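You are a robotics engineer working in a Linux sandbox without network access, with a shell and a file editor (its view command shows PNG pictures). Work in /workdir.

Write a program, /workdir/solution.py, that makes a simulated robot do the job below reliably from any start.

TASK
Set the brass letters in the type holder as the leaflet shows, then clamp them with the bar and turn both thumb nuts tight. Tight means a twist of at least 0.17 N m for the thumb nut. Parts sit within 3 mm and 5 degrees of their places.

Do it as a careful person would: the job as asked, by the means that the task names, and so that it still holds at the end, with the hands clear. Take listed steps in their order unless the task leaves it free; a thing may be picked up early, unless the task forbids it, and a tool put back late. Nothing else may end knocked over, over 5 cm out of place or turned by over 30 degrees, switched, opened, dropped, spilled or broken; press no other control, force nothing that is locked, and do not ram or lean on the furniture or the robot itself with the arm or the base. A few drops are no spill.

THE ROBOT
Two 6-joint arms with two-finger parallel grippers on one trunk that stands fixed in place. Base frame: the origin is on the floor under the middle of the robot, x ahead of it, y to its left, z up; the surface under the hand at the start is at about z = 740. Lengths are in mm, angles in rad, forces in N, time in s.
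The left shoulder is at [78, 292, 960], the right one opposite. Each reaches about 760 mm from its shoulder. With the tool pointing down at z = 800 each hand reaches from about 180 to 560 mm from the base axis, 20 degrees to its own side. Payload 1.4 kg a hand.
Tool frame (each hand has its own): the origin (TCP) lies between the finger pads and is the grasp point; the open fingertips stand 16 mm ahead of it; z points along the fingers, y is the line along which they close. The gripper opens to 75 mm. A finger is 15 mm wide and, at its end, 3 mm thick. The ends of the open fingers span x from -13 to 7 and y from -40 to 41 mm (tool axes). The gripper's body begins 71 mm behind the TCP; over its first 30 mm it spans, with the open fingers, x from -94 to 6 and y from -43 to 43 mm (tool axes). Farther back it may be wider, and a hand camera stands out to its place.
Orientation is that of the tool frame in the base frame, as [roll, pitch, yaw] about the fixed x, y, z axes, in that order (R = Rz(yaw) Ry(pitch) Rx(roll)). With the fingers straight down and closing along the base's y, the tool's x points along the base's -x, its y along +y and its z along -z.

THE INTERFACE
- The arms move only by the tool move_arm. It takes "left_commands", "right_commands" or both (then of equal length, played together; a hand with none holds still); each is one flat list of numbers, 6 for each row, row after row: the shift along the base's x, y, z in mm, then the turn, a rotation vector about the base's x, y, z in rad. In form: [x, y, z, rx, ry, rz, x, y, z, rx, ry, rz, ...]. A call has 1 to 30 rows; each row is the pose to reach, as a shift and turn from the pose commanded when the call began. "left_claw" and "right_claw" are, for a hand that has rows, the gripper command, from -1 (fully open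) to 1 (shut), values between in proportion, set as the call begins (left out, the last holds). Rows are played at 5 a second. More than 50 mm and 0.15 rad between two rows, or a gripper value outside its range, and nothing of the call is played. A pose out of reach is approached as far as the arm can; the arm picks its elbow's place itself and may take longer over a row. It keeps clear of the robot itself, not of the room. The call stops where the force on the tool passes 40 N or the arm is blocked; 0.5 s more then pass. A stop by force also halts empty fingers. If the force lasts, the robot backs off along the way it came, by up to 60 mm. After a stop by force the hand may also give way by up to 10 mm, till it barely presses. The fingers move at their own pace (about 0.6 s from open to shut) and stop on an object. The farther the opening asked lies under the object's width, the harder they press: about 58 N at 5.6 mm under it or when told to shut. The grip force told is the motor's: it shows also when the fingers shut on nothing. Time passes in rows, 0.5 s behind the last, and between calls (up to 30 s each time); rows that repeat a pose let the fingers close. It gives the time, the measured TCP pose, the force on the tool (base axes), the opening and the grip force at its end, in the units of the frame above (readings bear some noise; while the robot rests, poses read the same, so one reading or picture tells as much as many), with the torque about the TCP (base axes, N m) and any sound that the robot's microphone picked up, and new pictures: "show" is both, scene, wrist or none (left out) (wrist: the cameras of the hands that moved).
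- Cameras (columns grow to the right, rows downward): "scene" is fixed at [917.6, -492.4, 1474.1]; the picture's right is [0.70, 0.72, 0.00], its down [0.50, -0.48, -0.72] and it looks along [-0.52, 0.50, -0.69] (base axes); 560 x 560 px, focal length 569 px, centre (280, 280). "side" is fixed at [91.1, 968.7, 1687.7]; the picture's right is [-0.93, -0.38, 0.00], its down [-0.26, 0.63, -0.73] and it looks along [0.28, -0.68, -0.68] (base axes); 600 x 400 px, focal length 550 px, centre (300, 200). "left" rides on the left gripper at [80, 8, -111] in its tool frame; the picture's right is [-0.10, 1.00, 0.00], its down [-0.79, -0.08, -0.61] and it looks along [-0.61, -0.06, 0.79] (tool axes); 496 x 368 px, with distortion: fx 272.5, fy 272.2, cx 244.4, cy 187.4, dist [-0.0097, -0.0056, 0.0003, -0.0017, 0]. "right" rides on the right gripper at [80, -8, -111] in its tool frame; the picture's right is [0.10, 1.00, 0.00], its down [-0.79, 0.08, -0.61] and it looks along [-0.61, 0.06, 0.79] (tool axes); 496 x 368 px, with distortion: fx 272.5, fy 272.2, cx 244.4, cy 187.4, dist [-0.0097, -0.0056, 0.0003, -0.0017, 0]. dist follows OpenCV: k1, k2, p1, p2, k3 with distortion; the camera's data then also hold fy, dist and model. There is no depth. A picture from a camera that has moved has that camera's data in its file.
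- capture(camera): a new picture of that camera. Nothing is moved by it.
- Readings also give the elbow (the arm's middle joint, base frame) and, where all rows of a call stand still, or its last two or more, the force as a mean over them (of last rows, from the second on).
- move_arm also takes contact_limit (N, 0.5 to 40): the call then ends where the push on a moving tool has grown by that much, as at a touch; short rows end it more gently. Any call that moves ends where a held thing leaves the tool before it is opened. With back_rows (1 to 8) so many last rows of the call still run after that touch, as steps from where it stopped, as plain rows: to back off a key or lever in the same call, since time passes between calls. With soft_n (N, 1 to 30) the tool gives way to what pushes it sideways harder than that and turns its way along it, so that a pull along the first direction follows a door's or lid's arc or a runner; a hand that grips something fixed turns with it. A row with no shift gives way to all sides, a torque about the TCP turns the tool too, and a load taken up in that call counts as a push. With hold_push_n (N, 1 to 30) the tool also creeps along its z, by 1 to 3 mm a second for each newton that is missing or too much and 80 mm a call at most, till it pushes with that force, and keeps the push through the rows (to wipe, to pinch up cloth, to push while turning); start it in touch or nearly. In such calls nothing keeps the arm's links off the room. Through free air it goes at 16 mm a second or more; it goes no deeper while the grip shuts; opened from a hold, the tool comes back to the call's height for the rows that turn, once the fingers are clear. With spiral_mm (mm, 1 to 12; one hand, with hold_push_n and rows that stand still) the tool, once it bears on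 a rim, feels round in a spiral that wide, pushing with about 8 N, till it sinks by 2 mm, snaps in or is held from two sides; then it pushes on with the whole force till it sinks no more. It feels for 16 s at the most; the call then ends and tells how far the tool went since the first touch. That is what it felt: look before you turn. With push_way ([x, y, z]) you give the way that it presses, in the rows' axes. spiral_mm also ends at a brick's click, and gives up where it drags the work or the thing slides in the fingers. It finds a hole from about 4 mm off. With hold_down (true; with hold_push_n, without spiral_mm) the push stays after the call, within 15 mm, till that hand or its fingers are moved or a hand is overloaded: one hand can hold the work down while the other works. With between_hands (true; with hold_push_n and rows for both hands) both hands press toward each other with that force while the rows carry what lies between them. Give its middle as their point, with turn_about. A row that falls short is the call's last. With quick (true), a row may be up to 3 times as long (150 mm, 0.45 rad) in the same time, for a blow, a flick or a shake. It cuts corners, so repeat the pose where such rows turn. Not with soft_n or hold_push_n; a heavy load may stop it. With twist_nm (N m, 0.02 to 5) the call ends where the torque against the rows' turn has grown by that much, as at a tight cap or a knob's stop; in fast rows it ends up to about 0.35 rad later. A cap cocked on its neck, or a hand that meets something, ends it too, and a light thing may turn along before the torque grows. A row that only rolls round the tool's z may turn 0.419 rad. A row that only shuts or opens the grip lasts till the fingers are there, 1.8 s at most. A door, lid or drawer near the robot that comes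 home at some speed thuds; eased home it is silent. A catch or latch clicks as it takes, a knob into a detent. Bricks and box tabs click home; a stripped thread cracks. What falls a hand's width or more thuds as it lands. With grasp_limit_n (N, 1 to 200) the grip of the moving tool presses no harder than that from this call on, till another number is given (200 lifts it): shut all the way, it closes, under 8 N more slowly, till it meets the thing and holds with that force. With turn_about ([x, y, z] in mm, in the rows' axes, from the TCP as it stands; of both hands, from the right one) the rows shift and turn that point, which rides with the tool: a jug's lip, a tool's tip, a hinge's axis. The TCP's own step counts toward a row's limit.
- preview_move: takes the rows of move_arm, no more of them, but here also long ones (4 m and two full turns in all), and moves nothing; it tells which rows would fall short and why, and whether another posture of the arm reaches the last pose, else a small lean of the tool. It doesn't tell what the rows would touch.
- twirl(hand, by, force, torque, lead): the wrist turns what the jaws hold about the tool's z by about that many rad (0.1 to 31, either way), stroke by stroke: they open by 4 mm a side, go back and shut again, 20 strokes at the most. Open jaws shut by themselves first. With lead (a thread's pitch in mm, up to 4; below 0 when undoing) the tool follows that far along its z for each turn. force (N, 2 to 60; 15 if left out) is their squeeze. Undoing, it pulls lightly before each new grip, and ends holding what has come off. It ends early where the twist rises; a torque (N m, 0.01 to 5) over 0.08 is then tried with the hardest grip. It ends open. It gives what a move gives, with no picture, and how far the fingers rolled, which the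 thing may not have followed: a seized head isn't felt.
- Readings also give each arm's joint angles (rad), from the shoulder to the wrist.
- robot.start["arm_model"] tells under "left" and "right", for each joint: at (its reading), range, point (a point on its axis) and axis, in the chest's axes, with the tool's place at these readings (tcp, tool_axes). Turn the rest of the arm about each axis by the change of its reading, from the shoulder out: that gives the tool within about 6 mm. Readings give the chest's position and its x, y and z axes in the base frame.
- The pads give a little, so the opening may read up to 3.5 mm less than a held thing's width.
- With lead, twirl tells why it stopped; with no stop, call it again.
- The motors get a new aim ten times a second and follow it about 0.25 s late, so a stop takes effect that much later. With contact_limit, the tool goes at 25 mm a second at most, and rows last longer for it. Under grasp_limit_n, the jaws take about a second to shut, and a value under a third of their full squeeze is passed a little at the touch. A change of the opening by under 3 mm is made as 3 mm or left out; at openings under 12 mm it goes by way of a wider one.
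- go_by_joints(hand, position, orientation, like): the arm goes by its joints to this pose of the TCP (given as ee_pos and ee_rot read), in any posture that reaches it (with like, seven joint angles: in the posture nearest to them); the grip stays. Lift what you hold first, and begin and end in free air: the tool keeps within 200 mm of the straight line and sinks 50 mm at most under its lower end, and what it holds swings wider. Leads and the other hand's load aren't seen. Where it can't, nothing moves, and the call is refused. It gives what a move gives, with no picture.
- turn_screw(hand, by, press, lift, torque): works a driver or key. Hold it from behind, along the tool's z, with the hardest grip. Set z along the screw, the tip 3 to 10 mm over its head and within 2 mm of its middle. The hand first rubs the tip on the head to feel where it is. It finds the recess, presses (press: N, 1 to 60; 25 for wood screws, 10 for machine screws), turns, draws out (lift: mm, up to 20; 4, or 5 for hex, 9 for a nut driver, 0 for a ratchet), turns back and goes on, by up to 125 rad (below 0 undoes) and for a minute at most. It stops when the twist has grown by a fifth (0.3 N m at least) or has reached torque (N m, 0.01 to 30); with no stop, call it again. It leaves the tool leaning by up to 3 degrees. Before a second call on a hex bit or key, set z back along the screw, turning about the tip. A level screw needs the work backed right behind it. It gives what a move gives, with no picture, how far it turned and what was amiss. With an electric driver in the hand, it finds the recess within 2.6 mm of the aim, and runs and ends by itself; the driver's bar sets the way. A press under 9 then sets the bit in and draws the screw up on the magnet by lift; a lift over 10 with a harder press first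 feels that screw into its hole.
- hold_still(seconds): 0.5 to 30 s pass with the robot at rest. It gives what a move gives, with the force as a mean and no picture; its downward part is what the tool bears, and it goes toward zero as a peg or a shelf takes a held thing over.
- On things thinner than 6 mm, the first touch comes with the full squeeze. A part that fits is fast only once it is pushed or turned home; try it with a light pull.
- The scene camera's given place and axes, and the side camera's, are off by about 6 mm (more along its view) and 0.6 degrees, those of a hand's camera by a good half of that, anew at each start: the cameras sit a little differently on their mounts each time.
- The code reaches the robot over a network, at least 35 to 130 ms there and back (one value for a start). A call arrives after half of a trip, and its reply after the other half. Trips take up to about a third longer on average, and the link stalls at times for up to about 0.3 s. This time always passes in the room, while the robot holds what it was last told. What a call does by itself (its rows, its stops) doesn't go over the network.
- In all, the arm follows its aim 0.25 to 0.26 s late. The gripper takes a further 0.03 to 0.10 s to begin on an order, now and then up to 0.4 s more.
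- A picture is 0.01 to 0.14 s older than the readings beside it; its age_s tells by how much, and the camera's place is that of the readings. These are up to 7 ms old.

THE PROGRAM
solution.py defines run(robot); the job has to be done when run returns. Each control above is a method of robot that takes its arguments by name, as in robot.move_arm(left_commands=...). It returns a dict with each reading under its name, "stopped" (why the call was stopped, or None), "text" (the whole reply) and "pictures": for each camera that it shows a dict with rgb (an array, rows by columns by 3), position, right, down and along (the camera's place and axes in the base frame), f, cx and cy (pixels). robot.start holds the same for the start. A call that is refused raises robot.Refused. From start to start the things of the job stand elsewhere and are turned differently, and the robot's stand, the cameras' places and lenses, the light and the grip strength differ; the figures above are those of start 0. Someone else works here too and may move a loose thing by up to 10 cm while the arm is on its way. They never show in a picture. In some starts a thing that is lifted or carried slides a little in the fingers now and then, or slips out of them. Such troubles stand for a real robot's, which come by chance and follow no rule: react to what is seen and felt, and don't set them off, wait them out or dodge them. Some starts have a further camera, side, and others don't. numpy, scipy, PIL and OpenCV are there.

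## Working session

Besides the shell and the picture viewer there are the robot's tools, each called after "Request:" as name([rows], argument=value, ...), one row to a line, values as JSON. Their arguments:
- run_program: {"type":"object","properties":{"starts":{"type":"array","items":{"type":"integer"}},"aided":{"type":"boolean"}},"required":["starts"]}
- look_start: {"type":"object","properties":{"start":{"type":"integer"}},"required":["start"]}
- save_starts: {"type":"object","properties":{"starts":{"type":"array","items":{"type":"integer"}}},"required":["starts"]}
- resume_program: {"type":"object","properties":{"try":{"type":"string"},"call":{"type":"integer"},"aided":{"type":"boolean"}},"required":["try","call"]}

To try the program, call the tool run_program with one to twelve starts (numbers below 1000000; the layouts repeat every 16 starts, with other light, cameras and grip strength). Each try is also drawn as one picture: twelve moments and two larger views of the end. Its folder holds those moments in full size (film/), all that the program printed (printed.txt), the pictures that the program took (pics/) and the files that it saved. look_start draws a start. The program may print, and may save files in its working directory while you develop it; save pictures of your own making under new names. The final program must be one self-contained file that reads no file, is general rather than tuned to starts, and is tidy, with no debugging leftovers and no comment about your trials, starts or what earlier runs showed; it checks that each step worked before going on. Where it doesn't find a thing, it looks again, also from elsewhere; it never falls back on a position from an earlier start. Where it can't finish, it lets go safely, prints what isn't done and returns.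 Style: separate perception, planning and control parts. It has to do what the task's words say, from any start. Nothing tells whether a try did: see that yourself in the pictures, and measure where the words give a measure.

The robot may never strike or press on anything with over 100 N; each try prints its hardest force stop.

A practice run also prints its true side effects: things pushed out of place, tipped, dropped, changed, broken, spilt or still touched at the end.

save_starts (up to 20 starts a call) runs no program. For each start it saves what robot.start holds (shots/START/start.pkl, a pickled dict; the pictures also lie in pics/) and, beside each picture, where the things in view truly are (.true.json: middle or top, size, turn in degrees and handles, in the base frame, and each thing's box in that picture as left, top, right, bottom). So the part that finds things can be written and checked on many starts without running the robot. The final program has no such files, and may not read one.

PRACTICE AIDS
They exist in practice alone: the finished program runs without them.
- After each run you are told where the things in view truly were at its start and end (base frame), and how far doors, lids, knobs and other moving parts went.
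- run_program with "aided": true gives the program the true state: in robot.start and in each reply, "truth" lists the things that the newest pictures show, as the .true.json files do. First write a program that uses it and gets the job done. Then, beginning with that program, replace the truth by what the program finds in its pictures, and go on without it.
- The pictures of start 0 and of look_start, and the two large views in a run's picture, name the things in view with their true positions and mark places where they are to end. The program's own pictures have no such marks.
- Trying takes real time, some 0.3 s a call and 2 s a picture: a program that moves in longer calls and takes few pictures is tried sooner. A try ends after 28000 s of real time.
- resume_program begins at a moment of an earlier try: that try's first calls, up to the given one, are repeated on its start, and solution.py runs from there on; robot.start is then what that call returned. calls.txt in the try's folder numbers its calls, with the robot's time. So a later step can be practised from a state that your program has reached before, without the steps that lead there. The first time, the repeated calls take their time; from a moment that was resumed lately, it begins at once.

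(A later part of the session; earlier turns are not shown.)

View /workdir/runs/042_start1021/film.png

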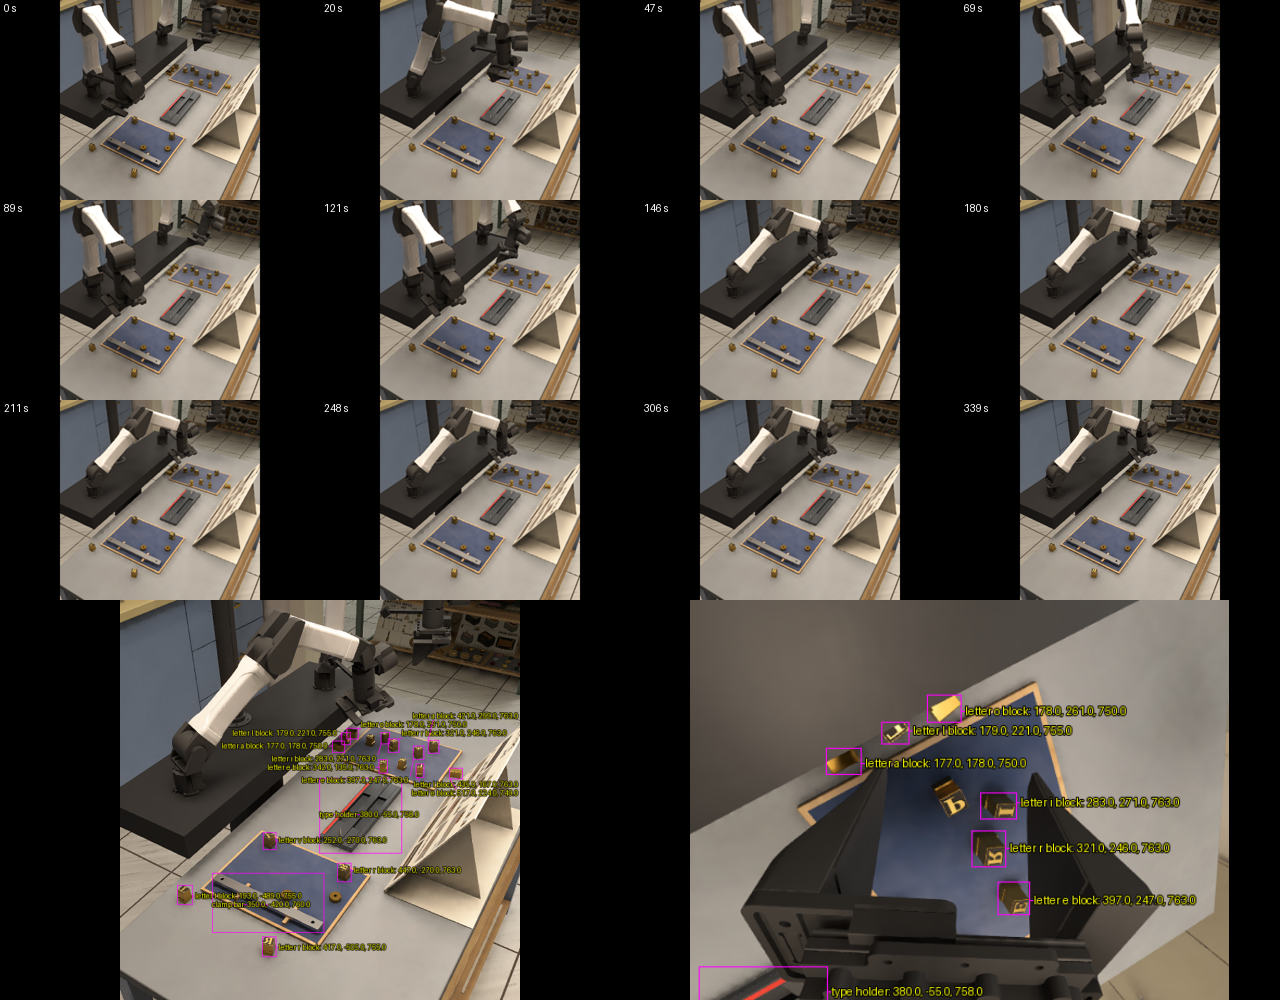

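```bash
cd /workdir && cat src/10_base.py src/70_hand.py
```

```text
"""Sets the brass letters in the type holder, lays the clamp bar and tightens both thumb nuts.

Parts: geometry and knowledge of the kit, perception, planning, control, and the job itself.
Lengths are in mm, angles in rad, forces in N. Poses are 4 x 4 matrices in the base frame.
"""
from copy import copy
from dataclasses import astuple, dataclass, field, replace
from functools import lru_cache

import cv2
import numpy as np
from scipy.spatial.transform import Rotation

# ======================================================================================
# Geometry
# ======================================================================================

DEG = np.pi / 180
X, Y, Z = np.eye(3)


def pose(at=(0, 0, 0), turn=(0, 0, 0)):
    """Pose (or a stack of poses) from a position and a rotation vector."""
    at, turn = np.broadcast_arrays(np.asarray(at, float), np.asarray(turn, float))
    out = np.zeros(at.shape[:-1] + (4, 4))
    out[..., :3, :3] = Rotation.from_rotvec(turn.reshape(-1, 3).copy()).as_matrix().reshape(at.shape + (3,))
    out[..., :3, 3] = at
    out[..., 3, 3] = 1
    return out


def spin(axis, angle):
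    return pose(turn=np.multiply.outer(angle, axis))


def inv(a):
    return np.linalg.inv(a)


def carry(a, points):
    """Points of a frame, given in the frame in which its pose is given."""
    points = np.asarray(points, float)
    moved = points @ np.swapaxes(a[..., :3, :3], -1, -2)
    return moved + (a[..., None, :3, 3] if points.ndim > 1 else a[..., :3, 3])


def nudge(a, step):
    """Shift a pose by step[:3] and turn it about its own origin by step[3:] (outer axes)."""
    step = np.asarray(step, float)
    out = pose(turn=step[..., 3:]) @ a
    out[..., :3, 3] = a[..., :3, 3] + step[..., :3]
    return out


def shifted(a, shift):
    return pose(shift) @ a


def gap(a, b):
    """The step that nudges pose b onto pose a."""
    turn = a[..., :3, :3] @ np.swapaxes(b[..., :3, :3], -1, -2)
    vector = Rotation.from_matrix(turn.reshape(-1, 3, 3)).as_rotvec().reshape(turn.shape[:-1])
    return np.concatenate([a[..., :3, 3] - b[..., :3, 3], vector], -1)


def norm(v):
    return np.linalg.norm(v, axis=-1)


def unit(v):
    return v / (norm(v)[..., None] + 1e-12)


def heading(v):
    return np.arctan2(v[..., 1], v[..., 0])


def grid(*axes):
    return np.stack(np.meshgrid(*axes, indexing="ij"), -1).reshape(-1, len(axes)).astype(float)


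def lever(offset):
    """Matrices that give the motion of points at these offsets for a step of their body."""
    offset = np.asarray(offset, float)
    turned = np.swapaxes(np.cross(np.eye(3), offset[..., None, :]), -1, -2)
    return np.concatenate([np.broadcast_to(np.eye(3), turned.shape), turned], -1)


def pointing_down(at, yaw=0.0, pitch=0.0):
    """A tool pose: fingers down, turned by yaw, then leaning away from the camera by pitch."""
    return pose(at) @ spin(Z, yaw) @ spin(Y, np.pi - np.asarray(pitch))


class Chain:
    """Kinematics of one arm: a turning base, three links in a plane and a two-axis wrist."""

    LINKS = np.array([[20.0, 0, 0], [0, 0, 264], [-60, 0, 245], [0, 0, 74]])
    TOOL = np.array([44.1, 0, 166.3])
    MASSES = np.array([0.7, 1.2, 0.95, 0.85, 0.4])  # kg at shoulder, elbow, wrist, its centre, tool

    def __init__(self, start, side):
        model = start["arm_model"][side]
        chest = np.array(start["chest position"], float)
        self.base = chest + [*model["point"][0][:2], model["point"][1][2]]
        self.limits = np.array(model["range"], float)[[0, 1, 3, 4, 5, 6]]
        self.limits[0] = -2.2, 2.2
        self.limits[2, 0] = 0.35  # the elbow is not to be stretched quite straight
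        self.limits[4] -= np.pi / 2

    def frames(self, q):
        """Tool pose, and a point on the axis and the axis of each joint."""
        q = np.asarray(q, float)
        frame = pose(self.base) @ spin(Z, q[..., 0])
        points, axes = [frame[..., :3, 3]], [frame[..., :3, 2]]
        for joint, (link, axis) in enumerate(zip([*self.LINKS, 0 * Z], [Y, Y, Y, X, Z]), 1):
            frame = frame @ pose(link, np.multiply.outer(q[..., joint], axis))
            points.append(frame[..., :3, 3])
            axes.append(frame[..., :3, :3] @ axis)
        return frame @ pose(self.TOOL), np.stack(points, -2), np.stack(axes, -2)

    def tool(self, q):
        return self.frames(q)[0]

    def mechanics(self, q):
        """Tool pose, Jacobian, and the torques (N m) that the arm's weight puts on its joints."""
        tool, points, axes = self.frames(q)
        reach = tool[..., None, :3, 3] - points
        jacobian = np.swapaxes(np.concatenate([np.cross(axes, reach), axes], -1), -1, -2)
        spots = np.concatenate([points[..., 1:5, :], carry(tool, [[-35, 0, -85]])], -2)
        arms = np.cross(axes[..., None, :], spots[..., None, :, :] - points[..., None, :])[..., 2]
        borne = np.arange(5) >= np.array([0, 0, 1, 2, 3, 4])[:, None]
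        return tool, jacobian, -0.00981 * (arms * borne) @ self.MASSES

    def joints(self, tool):
        """Joint angles for tool poses; NaN where the arm is too short."""
        wrist = carry(tool, -self.TOOL) - self.base
        q1 = heading(wrist)
        rest = (spin(Z, -q1) @ tool)[..., :3, :3]
        pitch = np.arctan2(rest[..., 0, 2], rest[..., 2, 2]) % (2 * np.pi)
        q5 = -np.arcsin(np.clip(rest[..., 1, 2], -1, 1))
        q6 = np.arctan2(rest[..., 1, 0], rest[..., 1, 1])
        links = self.LINKS[:, 2] + 1j * self.LINKS[:, 0]
        span = wrist[..., 2] + 1j * norm(wrist[..., :2]) - links[0] - links[3] * np.exp(1j * pitch)
        upper, fore = abs(links[1]), abs(links[2])
        cosine = (abs(span) ** 2 - upper ** 2 - fore ** 2) / (2 * upper * fore)
        bend = np.arccos(np.where(abs(cosine) < 1, cosine, np.nan))
        q2 = np.angle(span) - np.angle(upper + fore * np.exp(1j * bend))
        q3 = bend - np.angle(links[2])
        return np.stack([q1, q2, q3, pitch - q2 - q3, q5, q6], -1)

    def slack(self, q):
        """How far the joints are from their stops."""
        room = np.minimum(q - self.limits[:, 0], self.limits[:, 1] - q).min(-1)
        return np.nan_to_num(room, nan=-1.0)


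# ======================================================================================
# Control: one arm with soft, sticking joints
# ======================================================================================


class Interrupted(Exception):
    """A step did not go as meant; the job looks at things anew."""


class Hand:
    """Moves one arm along joint paths, making up for its friction, and takes its pictures."""

    STIFFNESS = np.array([80.0, 80, 80, 10, 10, 10])  # N m / rad
    SAG = np.array([0, -0.17, -0.18, 0, 0, 0]) * DEG
    SWAY = np.array([1, 1, -1, 1, 1, 1])

    def __init__(self, robot, side, chain, calibration):
        self.robot, self.side, self.chain, self.calibration = robot, side, chain, calibration
        self.read(robot.start)
        self.aim = chain.tool(self.q)  # the pose last commanded, as far as it is known
        self.aim_known = False
        self.stickiness = np.ones(6)
        self.lash = np.zeros(6)
        self.bias = np.eye(4)  # from the calibrated pose to the one last seen; good nearby only
        self.held, self.hold, self.width = None, np.eye(4), 0.0  # a part, its pose in the tool, its width

    def read(self, reply):
        get = lambda name: np.array(reply[f"{self.side}_{name}"], float)
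        self.q = self.chain.joints(pose(get("ee_pos"), Rotation.from_euler("xyz", get("ee_rot")).as_rotvec()))
        self.opening = float(get("opening"))
        self.reply = reply

    @property
    def tool(self):
        return self.bias @ self.calibration.tool(self.side, self.q, self.lash)

    def joints(self, tool):
        return self.calibration.joints(self.side, inv(self.bias) @ tool)

    def can_take(self, tools):
        return bool((self.chain.slack(self.joints(tools)) > 0.025).all())

    def balls(self, opening=None):
        """The hand and what it holds."""
        balls = hand_points(max(self.opening, opening or 0))
        if self.held is None:
            return balls
        points = carry(self.hold, SHAPES[self.held.kind].points[::5])
        return np.vstack([balls, np.c_[points, np.zeros(len(points))]])

    def friction(self, q):
        """How far each joint trails its command before it moves."""
        usual = np.broadcast_to([0.42, 0.25, 0.85, 0.78, 0.9, 0.7], np.shape(q)).copy()
        usual[..., 1] += 0.112 * abs(self.chain.mechanics(q)[2][..., 1])
        return usual * DEG * self.stickiness

    def lean(self, q, force=(0, 0, 0), torque=(0, 0, 0)):
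        """How far the command must lie from q to bear the load and exert this force and torque."""
        load = WEIGHTS.get(self.held.kind, 0.9) if self.held else 0.0
        wrench = np.r_[(np.asarray(force, float) + load * Z) / 1000, torque]
        return self.SAG + wrench @ self.chain.mechanics(q)[1] / self.STIFFNESS

    def _rows(self, tools):
        rows, last = gap(tools, self.aim), 0 * Z
        for row in rows:  # a turn goes on beyond half a circle without a jump
            last = row[3:] = min(row[3:], row[3:] - 2 * np.pi * unit(row[3:]), key=lambda turn: norm(turn - last))
        return [float(value) for value in rows.ravel()]

    def reaches(self, path):
        """Whether the robot would follow this joint path without meeting itself."""
        some = np.linspace(0, len(path) - 1, min(len(path), 30)).round().astype(int)
        try:
            reply = self.robot.preview_move(**{f"{self.side}_commands": self._rows(self.chain.tool(path[some]))})
        except self.robot.Refused:
            return False
        return "every row is in reach" in reply["text"]

    def play(self, commands, opening=None, **options):
        """Command these joint angles, one a row."""
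        commands = np.clip(commands, self.chain.limits[:, 0] + 0.003, self.chain.limits[:, 1] - 0.003)
        tools, last = [], self.aim
        for tool in self.chain.tool(commands):
            step = gap(tool, last)
            count = int(max(norm(step[:3]) / 48, norm(step[3:]) / 0.145)) + 1
            tools += [nudge(last, step * (k + 1) / count) for k in range(count)]
            last = tool
        if opening is not None:
            options[f"{self.side}_claw"] = float(np.clip(1 - 2 * opening / OPEN, -1, 1))
        for part in np.array_split(np.array(tools), (len(tools) + 29) // 30):
            self.read(self.robot.move_arm(**{f"{self.side}_commands": self._rows(part)}, **options))
            self.aim = part[-1]
            trouble = self.reply["stopped"] or next((text for text in ("out of reach", "short") if text in self.reply["text"]), None)
            if trouble:
                self.forget_aim()
                raise Interrupted(f"the {self.side} arm stopped: {trouble}")

    def glide(self, path, opening=None, force=(0, 0, 0), free=True):
        """Follow a joint path, a point a row, leading each joint by its friction."""
        path = np.asarray(path)
        steps = np.diff(np.vstack([self.q, path]), axis=0)
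        ahead = steps + np.vstack([steps[1:], 0 * steps[:1]])
        way = np.clip(ahead / (0.12 * DEG), -1, 1)
        commands = path + self.lean(path[-1], force)
        led = commands + 0.85 * way * self.friction(path)
        self.play([*led, led[-1], led[-1], commands[-1]], opening)
        self.lash = np.where(abs(way[-1]) == 1, way[-1], self.lash)
        if free and self.aim_known and len(path) > 2:
            steady = (abs(way[-3:].sum(0)) == 3) & (abs(steps[-3:].sum(0)) > 1.5 * DEG)
            behind = (path[-1] - self.q) * way[-1] / self.friction(self.q)
            self.stickiness = np.clip(self.stickiness + 0.15 * steady * np.clip(behind, -0.5, 0.5), 0.65, 1.5)

    def shaken(self, q, rows, high=1.55, low=0.7, joints=1.0):
        """Commands that rock the joints about q, ever less, so that friction lets them find it."""
        swing = np.linspace(high, low, rows) * (-1.0) ** (np.arange(rows) // 2)
        return [*(q + swing[:, None] * self.SWAY * joints * self.friction(q)), q]

    def settle(self, q, rows, high=1.55):
        """Come to rest at q, from nearby. Where the arm ends up tells where it is commanded to."""
        self.play(self.shaken(q + self.lean(q), rows, high))
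        self.lash = np.zeros(6)
        error = gap(self.chain.tool(self.q), self.chain.tool(q))
        self.aim = nudge(self.aim, error * (np.interp(norm(error[:3]), (2, 4), (0.25, 0.6)) if self.aim_known else 1.0))

    def forget_aim(self):
        self.aim, self.aim_known = self.chain.tool(self.q + self.SAG), False

    def find_aim(self):
        """Learn, in free air, which pose the arm is commanded to."""
        for last in (False, False, False, True):
            if not self.aim_known:
                q = np.clip(self.q, self.chain.limits[:, 0] + 0.07, self.chain.limits[:, 1] - 0.07)
                self.settle(q, 20)
                self.aim_known = last or abs(self.q - q).max() < 0.6 * DEG

    def line(self, goals, step=12.0):
        """Joint path of straight moves through true tool poses."""
        start, tools = self.tool, []
        for goal in np.reshape(goals, (-1, 4, 4)):
            whole = gap(goal, start)
            count = int(max(norm(whole[:3]) / step, norm(whole[3:]) * 250 / step)) + 1
            tools.append(nudge(start, np.outer(np.arange(1, count + 1) / count, whole)))
            start = goal
        if not self.can_take(np.concatenate(tools)):
            raise Interrupted(f"the {self.side} arm does not reach that far")
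        return self.joints(np.concatenate(tools))

    def go(self, goals, step=12.0, force=(0, 0, 0), free=True):
        self.glide(self.line(goals, step), force=force, free=free)

    def way_up(self, shift):
        """Joint path up by a shift; where the arm is too short for that, it swings back from the shoulder."""
        path = [self.q]
        for q in self.joints(shifted(self.tool, np.outer(np.arange(1, 5) / 4, shift))):
            path.append(q if self.chain.slack(q) > 0.025 else path[-1] - shift[2] / 1800 * np.eye(6)[1])
        return np.array(path[1:])

    def retreat(self):
        """Draw back from the work, and forward as well if the robot's own body is in the way."""
        back = gap(standoff(self.tool), self.tool)[:3]
        ways = [self.way_up(shift) for shift in (back, LIFT * (Z + 0.4 * X), LIFT * (Z + X))]
        self.glide(next(filter(self.reaches, ways), ways[0]))

    def is_caught(self, load=0 * Z):
        """Pull upward lightly. Tells whether the hand stays where it is."""
        low = self.tool
        self.glide(self.way_up(9 * Z), force=load, free=False)
        return gap(self.tool, low)[2] < 3

    def arrive(self, goal, within):
        """Go to a pose in free air and come to rest close to it."""
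        self.go(goal)
        for rows in (8, 14):
            error = gap(goal, self.tool)
            if norm(error[:3]) + 20 * norm(error[3:]) > within:
                self.settle(self.joints(goal), rows)

    def close_in(self, goal):
        """Make up what still lacks to a pose, rocking only gently, for the fingers are round a part."""
        for _ in range(3):
            if norm(gap(goal, self.tool)[:3]) > 2.5:
                self.settle(self.line(goal)[-1], 6, 1.3)

    def press(self, goal, force, rows=8, high=1.3):
        """Bear on what is in the way at a pose, with a force, shaking off the joints' friction."""
        q = self.line(goal)[-1]
        self.play(self.shaken(q + self.lean(q, force), rows, high))

    def twist(self):
        """The torque with which what the hand holds resists a clockwise turn."""
        return self.reply[f"{self.side}_ft_torque"][2]

    def relax(self):
        """Stop bearing on anything."""
        self.play([self.q + self.lean(self.q)] * 2)

    def grip(self, opening, force=200.0, rows=2):
        """Open or shut the fingers while the arm holds still."""
        self.read(self.robot.move_arm(**{f"{self.side}_commands": [0.0] * 6 * rows, "grasp_limit_n": force,
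                                         f"{self.side}_claw": float(np.clip(1 - 2 * opening / OPEN, -1, 1))}))

    def picture(self):
        return self.robot.capture(camera=self.side)["pictures"][self.side]
```

```bash
cd /workdir && cat src/55_route.py src/80_skills.py
```

```text
def joint_line(a, b, step=0.085):
    """Joint path from a to b that starts and ends gently."""
    count = int(np.max(abs(b - a) * [1.3, 1.3, 1.1, 0.8, 0.8, 0.7]) / step * 1.3) + 3
    t = np.arange(1, count + 1) / count
    return a + np.outer(0.4 * t + 0.6 * t * t * (3 - 2 * t), b - a)


def plan_route(calibration, side, space, balls, start, goal):
    """Joint paths from start to goal that keep clear of everything, the best first."""
    chain = calibration.chains[side]
    ends = calibration.tool(side, np.array([start, goal]))
    ways = [[]]
    for shift in ((0, 0, 35), (0, 0, 80), (45, 0, 30), (80, 0, 70)):
        lifted = calibration.joints(side, shifted(ends, shift))
        lifted = [q for q in lifted if chain.slack(q) > 0.03]
        ways += [[q] for q in lifted] + [lifted]
    for azimuth in (start[0], (start[0] + goal[0]) / 2, goal[0]):
        middle = np.array([azimuth, 0.15, 1.65, 1.15, 0, (start[5] + goal[5]) / 2])
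        ways += [way[:1] + [middle] + way[1:] for way in ways[:13:3]]
    needed = min(14.0, space.clearance(ends, balls).min() - 0.5)
    for way in ways:
        stops = [start, *way, goal]
        path = np.vstack([joint_line(a, b) for a, b in zip(stops, stops[1:])])
        tools = calibration.tool(side, path)
        from_ends = norm(tools[:, None, :3, 3] - ends[:, :3, 3]).min(1)
        if (space.clearance(tools, balls) >= np.minimum(needed + 0.25 * np.maximum(from_ends - 15, 0), 16.0)).all():
            yield path


def plan_vantage(calibration, side, space, balls, q, target, distance, sight=-Z, yaw=None):
    """Joint angles from which the camera sees a target well, looking along `sight` if it can; best first."""
    chain, mount = calibration.chains[side], calibration.mount(side)
    yaws, pitches, rolls = (grid(np.arange(-180, 180, 15), np.arange(-45, 46, 10), np.arange(-45, 46, 15)) * DEG).T
    tools = pointing_down((0, 0, 0), yaws, pitches) @ spin(X, rolls)
    ray = unit(np.array([-0.33, 0, 1]))
    tools[:, :3, 3] = target - tools[:, :3, :3] @ (mount[:3, 3] + distance * ray)
    joints = calibration.joints(side, tools)
    cost = np.arccos(np.clip(tools[:, :3, :3] @ ray @ sight, -1, 1)) + 0.06 * np.nan_to_num(norm(joints - q))
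    if yaw is not None:
        cost += 0.5 * abs(np.angle(np.exp(1j * (yaws - yaw))))
    order = [k for k in np.argsort(cost) if chain.slack(joints[k]) > 0.1 and joints[k, 2] > 0.55][:150]
    if not order:
        return []
    low = (carry(tools[order], balls[:, :3])[..., 2] - balls[:, 3]).min(1)
    beam = np.c_[mount[:3, 3] + np.outer(np.arange(20, distance - 45, 10), ray), np.zeros(len(np.arange(20, distance - 45, 10)))]
    clear = (space.clearance(tools[order], balls) > 15) & (space.clearance(tools[order], beam) > 6)
    return joints[order][clear & (low > CRUISE - 8)]


# ======================================================================================
# Control: going about and looking
# ======================================================================================


class Scout:
    """Moves the hands about the table, one at a time, and looks at things with them."""

    def __init__(self, robot):
        self.robot = robot
        self.world = World(robot.start)
        self.calibration = self.world.calibration
        self.hands = {side: Hand(robot, side, self.world.chains[side], self.calibration) for side in SIDES}
        self.out = set(SIDES)  # hands that are not parked
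        self.surveyed, self.mishaps = False, 0
        self.astray = 0  # views in a row that should have shown the holder and did not

    def travel(self, hand, goals, opening=None):
        """Go to the first of these joint goals that has a clear route. Tells whether one had."""
        if len(goals):
            for side in self.out - {hand.side}:
                self.park(self.hands[side])
            self.out.add(hand.side)
        return self._move(hand, goals, opening)

    def _move(self, hand, goals, opening=None):
        space, balls = self.world.space(), hand.balls(opening)
        for goal in goals[:12]:
            routes = plan_route(self.calibration, hand.side, space, balls, hand.q, goal)
            for path, _ in zip(routes, range(4)):
                if hand.reaches(path):
                    hand.bias = np.eye(4)
                    hand.glide(path, opening)
                    hand.find_aim()
                    return True
        return False

    def travel_to(self, hand, tool, opening=None):
        goal = self.calibration.joints(hand.side, tool)
        if not (hand.chain.slack(goal) > 0.025 and self.travel(hand, [goal], opening)):
            raise Interrupted(f"the {hand.side} arm finds no way there")

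    def park(self, hand):
        outward = np.sign(hand.chain.base[1])
        rests = [pointing_down((290, y * outward, 960), turn * outward) for y, turn in ((420, 0.4), (480, 0.7))]
        if not self._move(hand, hand.chain.joints(np.array(rests)), OPEN):
            raise Interrupted(f"the {hand.side} arm finds no way to its rest")
        self.out.discard(hand.side)

    def look(self, hand, observe=True):
        """Take a picture, and learn from it where the hand, what it holds and the things round it are."""
        view, held = View(hand.picture(), hand.side, hand.opening), hand.held
        covers = self.world.pieces() + (pieces_of(held.kind, hand.tool @ hand.hold) if held else [])
        view.support = self.calibration.locate(view, hand.q, hand.lash, covers)
        if view.holder_there is not None:
            self.astray = 0 if view.holder_there else self.astray + 1
        hand.bias = view.tool @ inv(self.calibration.tool(hand.side, hand.q, hand.lash))
        if held:
            held.pose = view.tool @ hand.hold
            view.held = self.world.find_held(view, held)
            if view.held:
                held.pose, hand.hold = view.held.pose, inv(view.tool) @ view.held.pose
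            view.hidden |= view.paint(pieces_of(held.kind, held.pose), 4 if view.held else 16)
        if observe and (view.holder_there or view.holder_there is None):
            self.world.observe(view)
        return view

    def take_aim(self, hand):
        """The last look before the hand goes down to the holder."""
        view = self.look(hand, False)
        if self.astray > 1:
            raise Interrupted("the holder is not where it was")
        return view

    def look_at(self, hand, target, distance, sight=-Z, yaw=None, observe=True):
        """Go where the camera sees a point and take a picture; None if this hand cannot."""
        goals = plan_vantage(self.calibration, hand.side, self.world.space(), hand.balls(OPEN), hand.q,
                             np.asarray(target, float), distance, unit(np.asarray(sight, float)), yaw)
        return self.look(hand, observe) if self.travel(hand, goals, OPEN) else None

    def nearest_hands(self, point):
        return sorted(self.hands.values(), key=lambda hand: norm(hand.chain.base - point) - 60 * (hand.side in self.out))

    def peek(self, point, distance, sight=-Z, observe=True):
        """Look at a point with whichever hand can."""
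        views = (self.look_at(hand, point, distance + more, sight, None, observe)
                 for more in (0, 60) for hand in self.nearest_hands(point))
        return next(filter(None, views), None)

    def inspect(self, thing):
        """Have one more close look at a thing: from above, at its face, or else at its other end."""
        thing.looks += 1
        normal = thing.pose[:3, 2] * (1, 1, 0)
        if norm(normal) < 0.5:
            normal = carry(spin(Z, 2.1 * thing.looks), -X) * (thing.looks > 1)
        elif thing.read:
            normal = 1.5 * carry(spin(Z, 0.4 * (-1) ** thing.looks), normal)
        elif thing.looks % 2 == 0:
            normal = -normal
        self.peek(thing.middle, 170, -normal - 0.9 * Z)

    def survey(self):
        """Calibrate both hands, find the fixtures and go over the trays."""
        self.calibration.forget()
        self.world.things = []
        for side in SIDES[::-1]:
            self.calibrate(self.hands[side])
        self.calibration.anchor()
        self.take_stock()
        self.surveyed = True

    def take_stock(self):
        """Forget the loose parts, and find them anew on the trays and round them."""
        world = self.world
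        world.things, world.doubt = [thing for thing in world.things if thing.done or thing.kind == "bar"], self.surveyed
        for side in SIDES:
            views = self.scan_tray(self.hands[side])
            if side == "right" and not self.surveyed:
                world.things += filter(None, [world.find_bar(views)])
            for view in views[::-1]:
                world.observe(view)
            for _ in range(3):
                for thing in [thing for thing in world.things if not thing.read]:
                    if thing in world.things and not thing.read and thing.looks < 3:
                        self.inspect(thing)

    def find_holder(self, hand):
        """Find the holder by its red stripe, and fit this hand's camera to it. Gives that view."""
        calibration, outward = self.calibration, np.sign(hand.chain.base[1])
        places = [np.array([x, y, TABLE]) for y in (-50, 150, -250) for x in (440, 540, 340)]
        place = self.world.holder[:3, 3] if calibration.known[0] else places.pop(0)
        middle = (STRIPE[0] + STRIPE[1]) / 2
        for attempt in range(self.mishaps, self.mishaps + 14):
            sight = unit(np.array([0.45, -(0.25, 0.1, 0.4)[attempt % 3] * outward, -1]))
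            goals = plan_vantage(calibration, hand.side, self.world.space(), hand.balls(), hand.q,
                                 place - (10 + 15 * (attempt % 2)) * X, 370, sight, 0.0)
            stripe = None
            if self.travel(hand, goals):
                view = View(hand.picture(), hand.side, hand.opening)
                calibration.foresee(view, hand.q, hand.lash)
                stripe = find_stripe(view)
            if stripe is None:
                place = places[attempt % len(places)]
                continue
            ends = view.on_level(stripe[0], TABLE + RAIL)
            yaw = heading(ends[1] - ends[0]) - np.pi / 2
            place = carry(pose(ends.mean(0), yaw * Z), (-middle, 0, -RAIL))
            if stripe[1]:
                if not any(calibration.records.values()):
                    calibration.add_fixture(0, [*place[:2], yaw])
                hint = np.array([[middle, -STRIPE[2], RAIL], [middle, STRIPE[2], RAIL]]), stripe[0]
                view.support = calibration.locate(view, hand.q, hand.lash, hint=hint)
                if view.support > 120:
                    return view
        raise Interrupted("the type holder was not found")

    def follow_holder(self):
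        """Find the holder anew after it has been moved, with all that is in it."""
        world, before = self.world, self.world.holder
        riders = [thing for thing in world.things if thing.done or world.on_holder(thing)]
        self.astray, world.doubt = 0, True
        self.find_holder(self.nearest_hands(before[:3, 3])[0])
        for thing in riders:
            thing.pose = world.holder @ inv(before) @ thing.pose

    def calibrate(self, hand):
        """Learn an arm's errors from views of the holder, and from its fingers how the camera sits."""
        views, outward = [self.find_holder(hand)], np.sign(hand.chain.base[1])
        for y, distance, sight, yaw in ((0, 300, (0.5, -0.3, -1), 0), (20, 270, (0.2, -0.6, -1), -45),
                                        (0, 220, (0.1, -0.5, -1), -90), (70, 240, (0.5, -0.1, -1), -60),
                                        (60, 220, (0.6, -0.2, -1), 25), (90, 260, (0.3, 0, -1), -10)):
            views.append(self.look_at(hand, carry(self.world.holder, (0, y * outward, RAIL)), distance,
                                      np.multiply(sight, (1, outward, 1)), yaw * outward * DEG, False))
        views = [view for view in views if view]
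        if sum(view.support < 100 for view in views) > 1 + self.mishaps:
            raise Interrupted(f"the {hand.side} hand's views of the holder do not agree")
        blend = copy(views[0])  # the fingers stay dark while the background changes
        blend.rgb = np.percentile([view.rgb for view in views], 75, axis=0).astype(np.float32)
        self.calibration.fit_fingers(blend)

    def scan_tray(self, hand):
        """Pictures that cover the tray on this hand's side and the table round it."""
        calibration, outward = self.calibration, np.sign(hand.chain.base[1])
        index, views = 1 + SIDES.index(hand.side), []
        aside = lambda points: carry(inv(self.world.holder), points)[..., 1] * outward > HOLDER_HALF[1]
        for x, y, yaw in ((-30, 290, 0), (-100, 290, 20), (40, 290, -20), (-30, 400, 0), (-30, 220, 0)):
            if calibration.known[index]:
                break
            views.append(self.look_at(hand, carry(self.world.holder, (x, y * outward, 0)), 400, -Z, yaw * outward * DEG, False))
            found, share = find_patch([view for view in views if view], is_blue, np.array(FELT_HALF), FELT, 4.0, aside)
            if share > 0.6:
                calibration.add_fixture(index, found)
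                views[-1] = self.look(hand, False)
        if not calibration.known[index]:
            raise Interrupted(f"the {hand.side} tray was not found")
        for x, y in ((-150, -90), (-150, 90), (-20, 100), (120, 90), (120, -90), (-20, -90)):
            target = carry(calibration.fixture(index), (x, y * outward, 20))
            views.append(self.look_at(hand, target, 270, -Z, 0.0, False))
        return [view for view in views if view]
```

```bash
cd /workdir && cat src/85_work.py; cat src/50_space.py
```

```text
# ======================================================================================
# Control: handling the parts
# ======================================================================================


class Worker(Scout):
    """Takes parts up and sets them down. A held part is not among the world's things."""

    BAR_GRIP, NUT_GRIP = 30.0, 20.0
    TIGHT = 0.26  # N m beyond the arm's own friction; 0.17 is asked for

    def take_hold(self, move, force=200.0):
        hand, thing, kind = self.hands[move.side], move.thing, move.thing.kind
        planned = thing.pose
        thing.barred.append((move.side, move.grasp))
        self.travel_to(hand, standoff(planned @ move.grasp), move.width + move.play)
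        view = self.look(hand, thing.read)
        change = gap(thing.pose, planned)
        if thing not in self.world.things or thing.kind != kind or norm(change[:3]) > 9 or norm(change[3:]) > 12 * DEG:
            thing.barred.pop()
            raise Interrupted(f"the {kind} is not as it was")
        place = self.world.pinpoint(view, thing)
        goal = place @ move.grasp
        if self.world.space([thing]).room(thing.pose @ move.grasp, move.width + move.play) < -1.5:
            raise Interrupted(f"something is in the way at the {kind}")
        above = nudge(goal, 0.55 * gap(standoff(goal), goal))
        if not thing.read and self.world.on_holder(thing):  # it may lie down in a slot, so the fingers go to the rails
            goal = shifted(goal, -np.clip(carry(goal, hand.balls()[:, :3])[:, 2].min() - TABLE - RAIL, 0, 10) * Z)
        if not hand.reaches(hand.line([above, goal])):
            raise Interrupted(f"the {move.side} arm cannot get at the {kind}")
        hand.arrive(above, 3.0)
        hand.go(goal, 7.0)
        hand.close_in(goal)
        offset = gap(inv(hand.tool) @ place, inv(move.grasp)) * (1, 0, 1, 0, 1, 0)
        hand.grip(0, force)
        if not thing.read:
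            thing.looks = 0
        if not (-3.5 < hand.opening - move.width < 1.5 if thing.read else hand.opening > 6):
            thing.distrust()
            raise Interrupted(f"the {move.side} hand did not get hold of the {kind}")
        hand.held, hand.hold, hand.width = thing, nudge(inv(move.grasp), offset), hand.opening + 0.8
        self.world.things.remove(thing)
        return hand

    def pick(self, move):
        hand = self.take_hold(move)
        move.thing.barred = []
        if self.world.stud_under(move.thing) is not None and hand.is_caught():
            self.let_go(hand)
            raise Interrupted(f"the {move.thing.kind} is fast on a stud")
        hand.retreat()

    def let_go(self, hand, bearing=True):
        thing = hand.held
        thing.pose, hand.held = hand.tool @ hand.hold, None
        thing.grain, thing.views, thing.looks = 9.0, [], 0
        self.world.things.append(thing)
        if bearing:
            hand.relax()
        hand.grip(hand.width + 9)
        hand.retreat()

    def bring(self, hand, target):
        """Carry the held part over a pose, and see how it sits in the fingers."""
        self.travel_to(hand, standoff(target @ inv(hand.hold)))
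        return self.look(hand)

    def put(self, hand, target):
        """Set the held part down on a level top."""
        thing = hand.held
        self.bring(hand, target)
        goal = target @ inv(hand.hold)
        if self.world.space().room(goal, hand.width + 9) < -1.5 or self.world.crowded(target, thing.kind):
            raise Interrupted("the place to put it down is not free")
        down = shifted(goal, (-2.5 if thing.read else -6.0) * Z)
        if not hand.reaches(hand.line(shifted(down, -3 * Z))):
            raise Interrupted(f"the {hand.side} arm cannot get down there")
        hand.go(shifted(goal, 8 * Z))
        hand.go(down, 4.0, free=False)
        self.let_go(hand)
        thing.pose = self.world.settled(thing)
        self.look(hand)

    def seat(self, hand, goal, last):
        """Set the held block in its slot, one edge of its foot first, and slide it up to its neighbour.

        The last block of a row has no room to spare, so it goes down along its neighbour's side.
        """
        world, kind, depth = self.world, hand.held.kind, RAIL - FLOOR
        axes, outward = world.holder[:3, :3], np.sign(carry(inv(world.holder), goal[:3, 3])[0])
        at = lambda *offset: in_slot(world, goal, *offset) @ inv(hand.hold)
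        height = lambda: gap(hand.tool @ hand.hold, goal)[2]
        y, away, along = (0.0, 3, axes @ (0, -2.5, 0)) if last else (8.5, 0, 0 * Z)
        self.bring(hand, in_slot(world, goal, 2, 10, 0, SLOT_TILT, away))
        world.doubt = True
        for x in (2.5, 1.5, 3.5):
            hand.arrive(at(x, 10, depth + 8, SLOT_TILT, away), 1.5)
            self.take_aim(hand)
            if last:
                hand.go(at(x, 0, depth + 6, SLOT_TILT, away), 3.0, 1.6 * along, False)
                hand.press(at(x, 0, depth + 6, SLOT_TILT, away), along)
            hand.go(at(x, y, depth - 1.5, SLOT_TILT, away), 3.0, along, False)
            hand.go([at(-2, y, depth - 2.5, SLOT_TILT, away), at(-1.5, y, 0.5, 2, away / 2)], 2.5,
                    along + axes @ (-0.5, 0, -0.5), False)
            for push in (1.5, 3.0, 4.5):
                if height() > 0.6 * depth:
                    hand.press(at(-2, y, 2, SLOT_TILT - 2, away), 0.7 * along + axes @ (-push, 0, -0.5), 12, 1.55)
            if height() < 0.6 * depth:
                hand.go(at(0, -1, 0), 3.0, axes @ (0, -3, -0.8), False)
                hand.press(at(0, 0, 0), axes @ (1.5 * outward, -3, -2))
                if height() < 0.3 * depth:
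                    return self.let_go(hand)
            hand.relax()
            hand.go(shifted(hand.tool, 8 * Z), 4.0, free=False)
        raise Interrupted(f"the {kind} does not go into its slot")

    def lay_bar(self, hand, goal):
        """Bring the held bar over the studs and let it go just above them."""
        self.bring(hand, goal)
        hand.arrive(shifted(goal @ inv(hand.hold), 9 * Z), 2.0)
        self.take_aim(hand)
        hand.arrive(goal @ inv(hand.hold), 1.0)
        self.let_go(hand, False)

    def feel(self, hand, at, hole, load=0 * Z):
        """Feel a hole of the held part onto a stud, by landing on its tip and sliding about. Tells whether it sank on.

        at gives the tool's pose for a shift of the hole from the tip; load is the part's weight that others bear.
        """
        tip, groping = carry(at(0 * Z) @ hand.hold, hole), Groping()
        shift = lambda: carry(hand.tool @ hand.hold, hole) - tip
        for _ in range(6):
            aim = groping.landing()
            hand.go([at(shift() * (1, 1, 0) + (aim[2] + 4) * Z), at(aim + 4 * Z)], 3.0, load, False)
            hand.go(at(aim - Z), 2.0, load - Z, False)
            hand.press(at(aim - 4 * Z), load - 1.5 * Z, 10, 1.55)
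            groping.strays.append((shift() - aim) * (1, 1, 0))
            if groping.sank(shift(), shift()):
                return True
            for _ in range(3):
                start = shift()
                aim = groping.sweep(start)
                hand.press(at(aim - 4 * Z), load - Z + 0.6 * unit((aim - start) * (1, 1, 0)), 10, 1.55)
                if groping.sank(start, shift()):
                    return True
            if hand.is_caught(load):  # it had sunk on from the first, and the thread has taken it
                return True
        return False

    def lower_bar_end(self, move, end):
        """Take one end of the bar that lies on the studs, feel its hole onto the stud and bring it down."""
        tips = carry(self.world.holder, STUDS + STUD_TOP * Z)
        far = carry(self.world.holder, STUDS[1 - end] + self.world.holes(move.thing)[1 - end, 2] * Z)
        hand, load = self.take_hold(move, self.BAR_GRIP), -WEIGHTS["bar"] / 2 * Z
        at = lambda shift: bar_between(tips[end] + shift, far) @ inv(hand.hold)
        if self.feel(hand, at, STUDS[end], load):
            hand.go(at((BAR_SEAT - STUD_TOP) * Z), 3.0, load - 2 * Z, False)
            hand.press(at((BAR_SEAT - STUD_TOP) * Z), load - 4 * Z, 12, 1.55)
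        self.let_go(hand)
        move.thing.pose = bar_between(carry(move.thing.pose, STUDS[end]), far)

    def pinch_nut(self, hand, force):
        hand.grip(0, force)
        if abs(hand.opening - 2 * NUT_RADIUS) > 3.5:
            raise Interrupted("the nut is not between the fingers")

    def turn(self, hand, stroke, height):
        """One clockwise stroke, with a grip that slips before the thread is harmed."""
        self.pinch_nut(hand, self.NUT_GRIP)
        tools = stroke.tool(height - PITCH * stroke.steps / 2 / np.pi, stroke.steps)
        hand.glide(hand.joints(tools), force=-1.5 * Z, free=False)

    def pull_tight(self, hand, stroke, height):
        """Turn the nut on in small steps with the hardest grip till it resists enough. Gives the torque that it took.

        The first steps are made with open fingers, and tell how much of the reading is the arm's own.
        """
        def step(turned):
            hand.glide(hand.joints(stroke.tool(height, np.array([turned]))), free=False)
            return hand.twist()

        turned, torque, most = 10 * DEG, 0.0, 0.0
        idle = np.mean([step(share * turned) for share in (0.4, 0.7, 1.0)])
        self.pinch_nut(hand, 200.0)
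        while most < self.TIGHT and turned < stroke.angle:
            turned += (5.0 if torque < 0.1 else 2.5) * DEG
            torque = step(turned) - idle
            most = max(most, torque)
        return most

    def start_nut(self, hand, stroke, grasp):
        """Feel the held nut onto its stud and give it the first turn."""
        goal = stroke.tool(STUD_TOP) @ inv(grasp)
        at = lambda shift: shifted(goal, shift) @ inv(hand.hold)
        self.bring(hand, goal)
        for _ in range(2):
            hand.arrive(at(7 * Z), 2.0)
            if not self.take_aim(hand).held and hand.opening < NUT_RADIUS:
                raise Interrupted("the nut is no longer between the fingers")
            if self.feel(hand, at, 0 * Z):
                break
        else:
            raise Interrupted("the nut does not go onto its stud")
        felt = hand.tool @ hand.hold  # the touch tells better than the pictures how deep it sits in the fingers
        hand.hold = inv(hand.tool) @ shifted(felt, (TABLE + THREAD_TOP - felt[2, 3]) * Z)
        hand.press(at((THREAD_TOP - STUD_TOP) * Z), -2 * Z, 8)
        self.turn(hand, replace(stroke, pinch=stroke.pinch @ inv(grasp) @ inv(hand.hold)), THREAD_TOP)
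        self.let_go(hand)

    def run_down(self, stroke, end):
        """Turn the nut on a stud by a few strokes, and tight if it gets home. Gives its height and the torque it took."""
        hand, wide = self.hands[stroke.side], 2 * NUT_RADIUS + 11
        self.travel_to(hand, standoff(stroke.tool(THREAD_TOP)), wide)
        height = self.world.nut_height(self.look(hand, False), end)
        if height is None:
            return None, 0.0
        height, lead, torque = np.clip(height, CLAMPED, STUD_TOP), PITCH * stroke.angle / 2 / np.pi, 0.0
        needed, most = int((height - CLAMPED + 0.6) / lead), int(7 * np.pi / stroke.angle)
        hand.arrive(stroke.tool(height + 16), 2.0)
        hand.go(stroke.tool(height), 5.0)
        for count in range(min(needed, most)):
            hand.close_in(stroke.tool(height))
            self.turn(hand, stroke, height)
            height = max(height - lead, CLAMPED)
            hand.relax()
            hand.grip(wide)
            if count + 1 < most or needed <= most:  # the way back is higher, lest a finger catch on the bar
                hand.go(stroke.tool(height + NUT_HEIGHT, stroke.angle), 5.0)
                hand.glide(hand.joints(stroke.tool(height + NUT_HEIGHT, stroke.angle - stroke.steps)))
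                hand.arrive(stroke.tool(height + NUT_HEIGHT), 4.0)
                hand.go(stroke.tool(height), 4.0)
        if needed <= most:
            hand.close_in(stroke.tool(height))
            torque = self.pull_tight(hand, stroke, height)
            hand.relax()
            hand.grip(wide)
        hand.retreat()
        return self.world.nut_height(self.look(hand, False), end), torque

    def recover(self):
        """After a mishap: get clear of things, put down what is still held, and see where it went."""
        for hand in [self.hands[side] for side in self.out]:
            if hand.held:
                hand.grip(0, rows=4)
                if hand.opening < max(hand.width - 9, 6):
                    self.world.lost, hand.held = carry(hand.tool, hand.hold[:3, 3]), None
            if hand.held:
                hand.held.pose = hand.tool @ hand.hold
                on_studs = hand.held.kind == "bar" and abs(self.world.holes(hand.held) - STUDS).max(1).min() < STUD_TOP + 2
                if on_studs or self.world.stud_under(hand.held) is not None and hand.is_caught():
                    self.let_go(hand)
            if not hand.held:
                hand.grip(min(max(hand.opening, hand.width) + 9, OPEN))
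            if self.world.space().clearance(hand.tool, hand.balls()) < 14 and hand.tool[2, 3] < CRUISE + 40:
                hand.retreat()
            hand.forget_aim()
            hand.find_aim()
            self.look(hand, self.surveyed)
            if hand.held:
                targets = plan_aside(self.world, hand.side, hand.held, hand.hold, hand.width)
                if not targets:
                    raise Interrupted(f"there is no place to put the {hand.held.kind} down")
                self.put(hand, targets[self.mishaps % len(targets)])


# ======================================================================================
# Planning: free space
# ======================================================================================

CRUISE = TABLE + 62  # above this height nothing loose stands on the table


def box(place, low, high):
    """A box given by its extent in a frame: pose of its middle and half sizes."""
    low, high = np.array(low, float), np.array(high, float)
    return place @ pose((low + high) / 2), (high - low) / 2


def corners(solid):
    return carry(solid[0], grid([-1, 1], [-1, 1], [-1, 1]) * solid[1])


def depth_in(points, solid):
    """Signed distance of points from a box."""
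    over = abs((points - solid[0][:3, 3]) @ solid[0][:3, :3]) - solid[1]
    return norm(np.maximum(over, 0)) + np.minimum(over.max(-1), 0)


def hand_points(opening):
    """Balls (x, y, z, radius; tool frame) that stand for the fingers, the gripper and the camera."""
    balls = []
    for z in (15, 12, 9, 6, 3, 0, -5, -10, -22, -36, -50, -62):
        far, thick = np.interp(z, *FLARE) + 1, np.interp(z, (-62, -36, -10, 15), (30, 15, 8, 2))
        xs = np.linspace(6, far, int((6 - far) / 14) + 2)
        for y in {opening / 2 + 1, opening / 2 + thick - 1}:
            balls.append(grid(xs, [-y, y], [z], [1 if z > -20 else 3]))
    balls.append(grid(np.linspace(-86, -2, 5), np.linspace(-36, 36, 4), [-80], [10]))
    balls.append(grid([-44], [0], [-115, -145, -175], [33]))
    balls.append(grid(np.linspace(0, 66, 5), [0], [-126], [9]))
    balls.append([[87, 0, -120, 22]])
    return np.vstack(balls)


class Space:
    """The obstacles round the hands, as boxes."""

    def __init__(self, solids):
        self.solids = list(solids)

    def distances(self, tools, balls, up_to=30.0):
        """For each tool pose, the distance of each of these balls from the nearest obstacle."""
        tools = np.asarray(tools)
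        points = carry(tools.reshape(-1, 4, 4), balls[:, :3]).reshape(-1, 3)
        radius = np.tile(balls[:, 3], len(points) // len(balls))
        least = np.minimum(points[:, 2] - TABLE - radius, up_to)
        low = np.flatnonzero(points[:, 2] - radius < CRUISE + up_to)
        for solid in self.solids:
            span = corners(solid)
            near = low if span[:, 2].max() < CRUISE else np.arange(len(points))
            for axis in range(3):
                apart = abs(points[near, axis] - solid[0][axis, 3]) - radius[near]
                near = near[apart < np.ptp(span[:, axis]) / 2 + up_to]
            least[near] = np.minimum(least[near], depth_in(points[near], solid) - radius[near])
        return least.reshape(*tools.shape[:-2], len(balls))

    def clearance(self, tools, balls):
        return self.distances(tools, balls).min(-1)

    def room(self, tools, opening):
        """The clearance of a hand at work; its body is to keep farther off than its fingertips."""
        balls = hand_points(opening)
        return (self.distances(tools, balls, 18.0) - 6.0 * (balls[:, 2] < -15)).min(-1)


def robot_solids(chains):
    """The plate that carries the arms, and the arms' feet."""
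    solids = [box(np.eye(4), (-150, -440, 794), (157, 440, 859))]
    for chain in chains.values():
        for turn in (0, 45 * DEG):
            solids.append(box(pose(chain.base, turn * Z), (-48, -48, -100), (48, 48, 120)))
    return solids


def leaflet_solids(holder):
    """The leaflet stands behind the holder and leans away from it."""
    return [box(holder @ pose((146, 0, 0), 30 * DEG * Y), (0, -255, -20), (200, 180, 320))]
```

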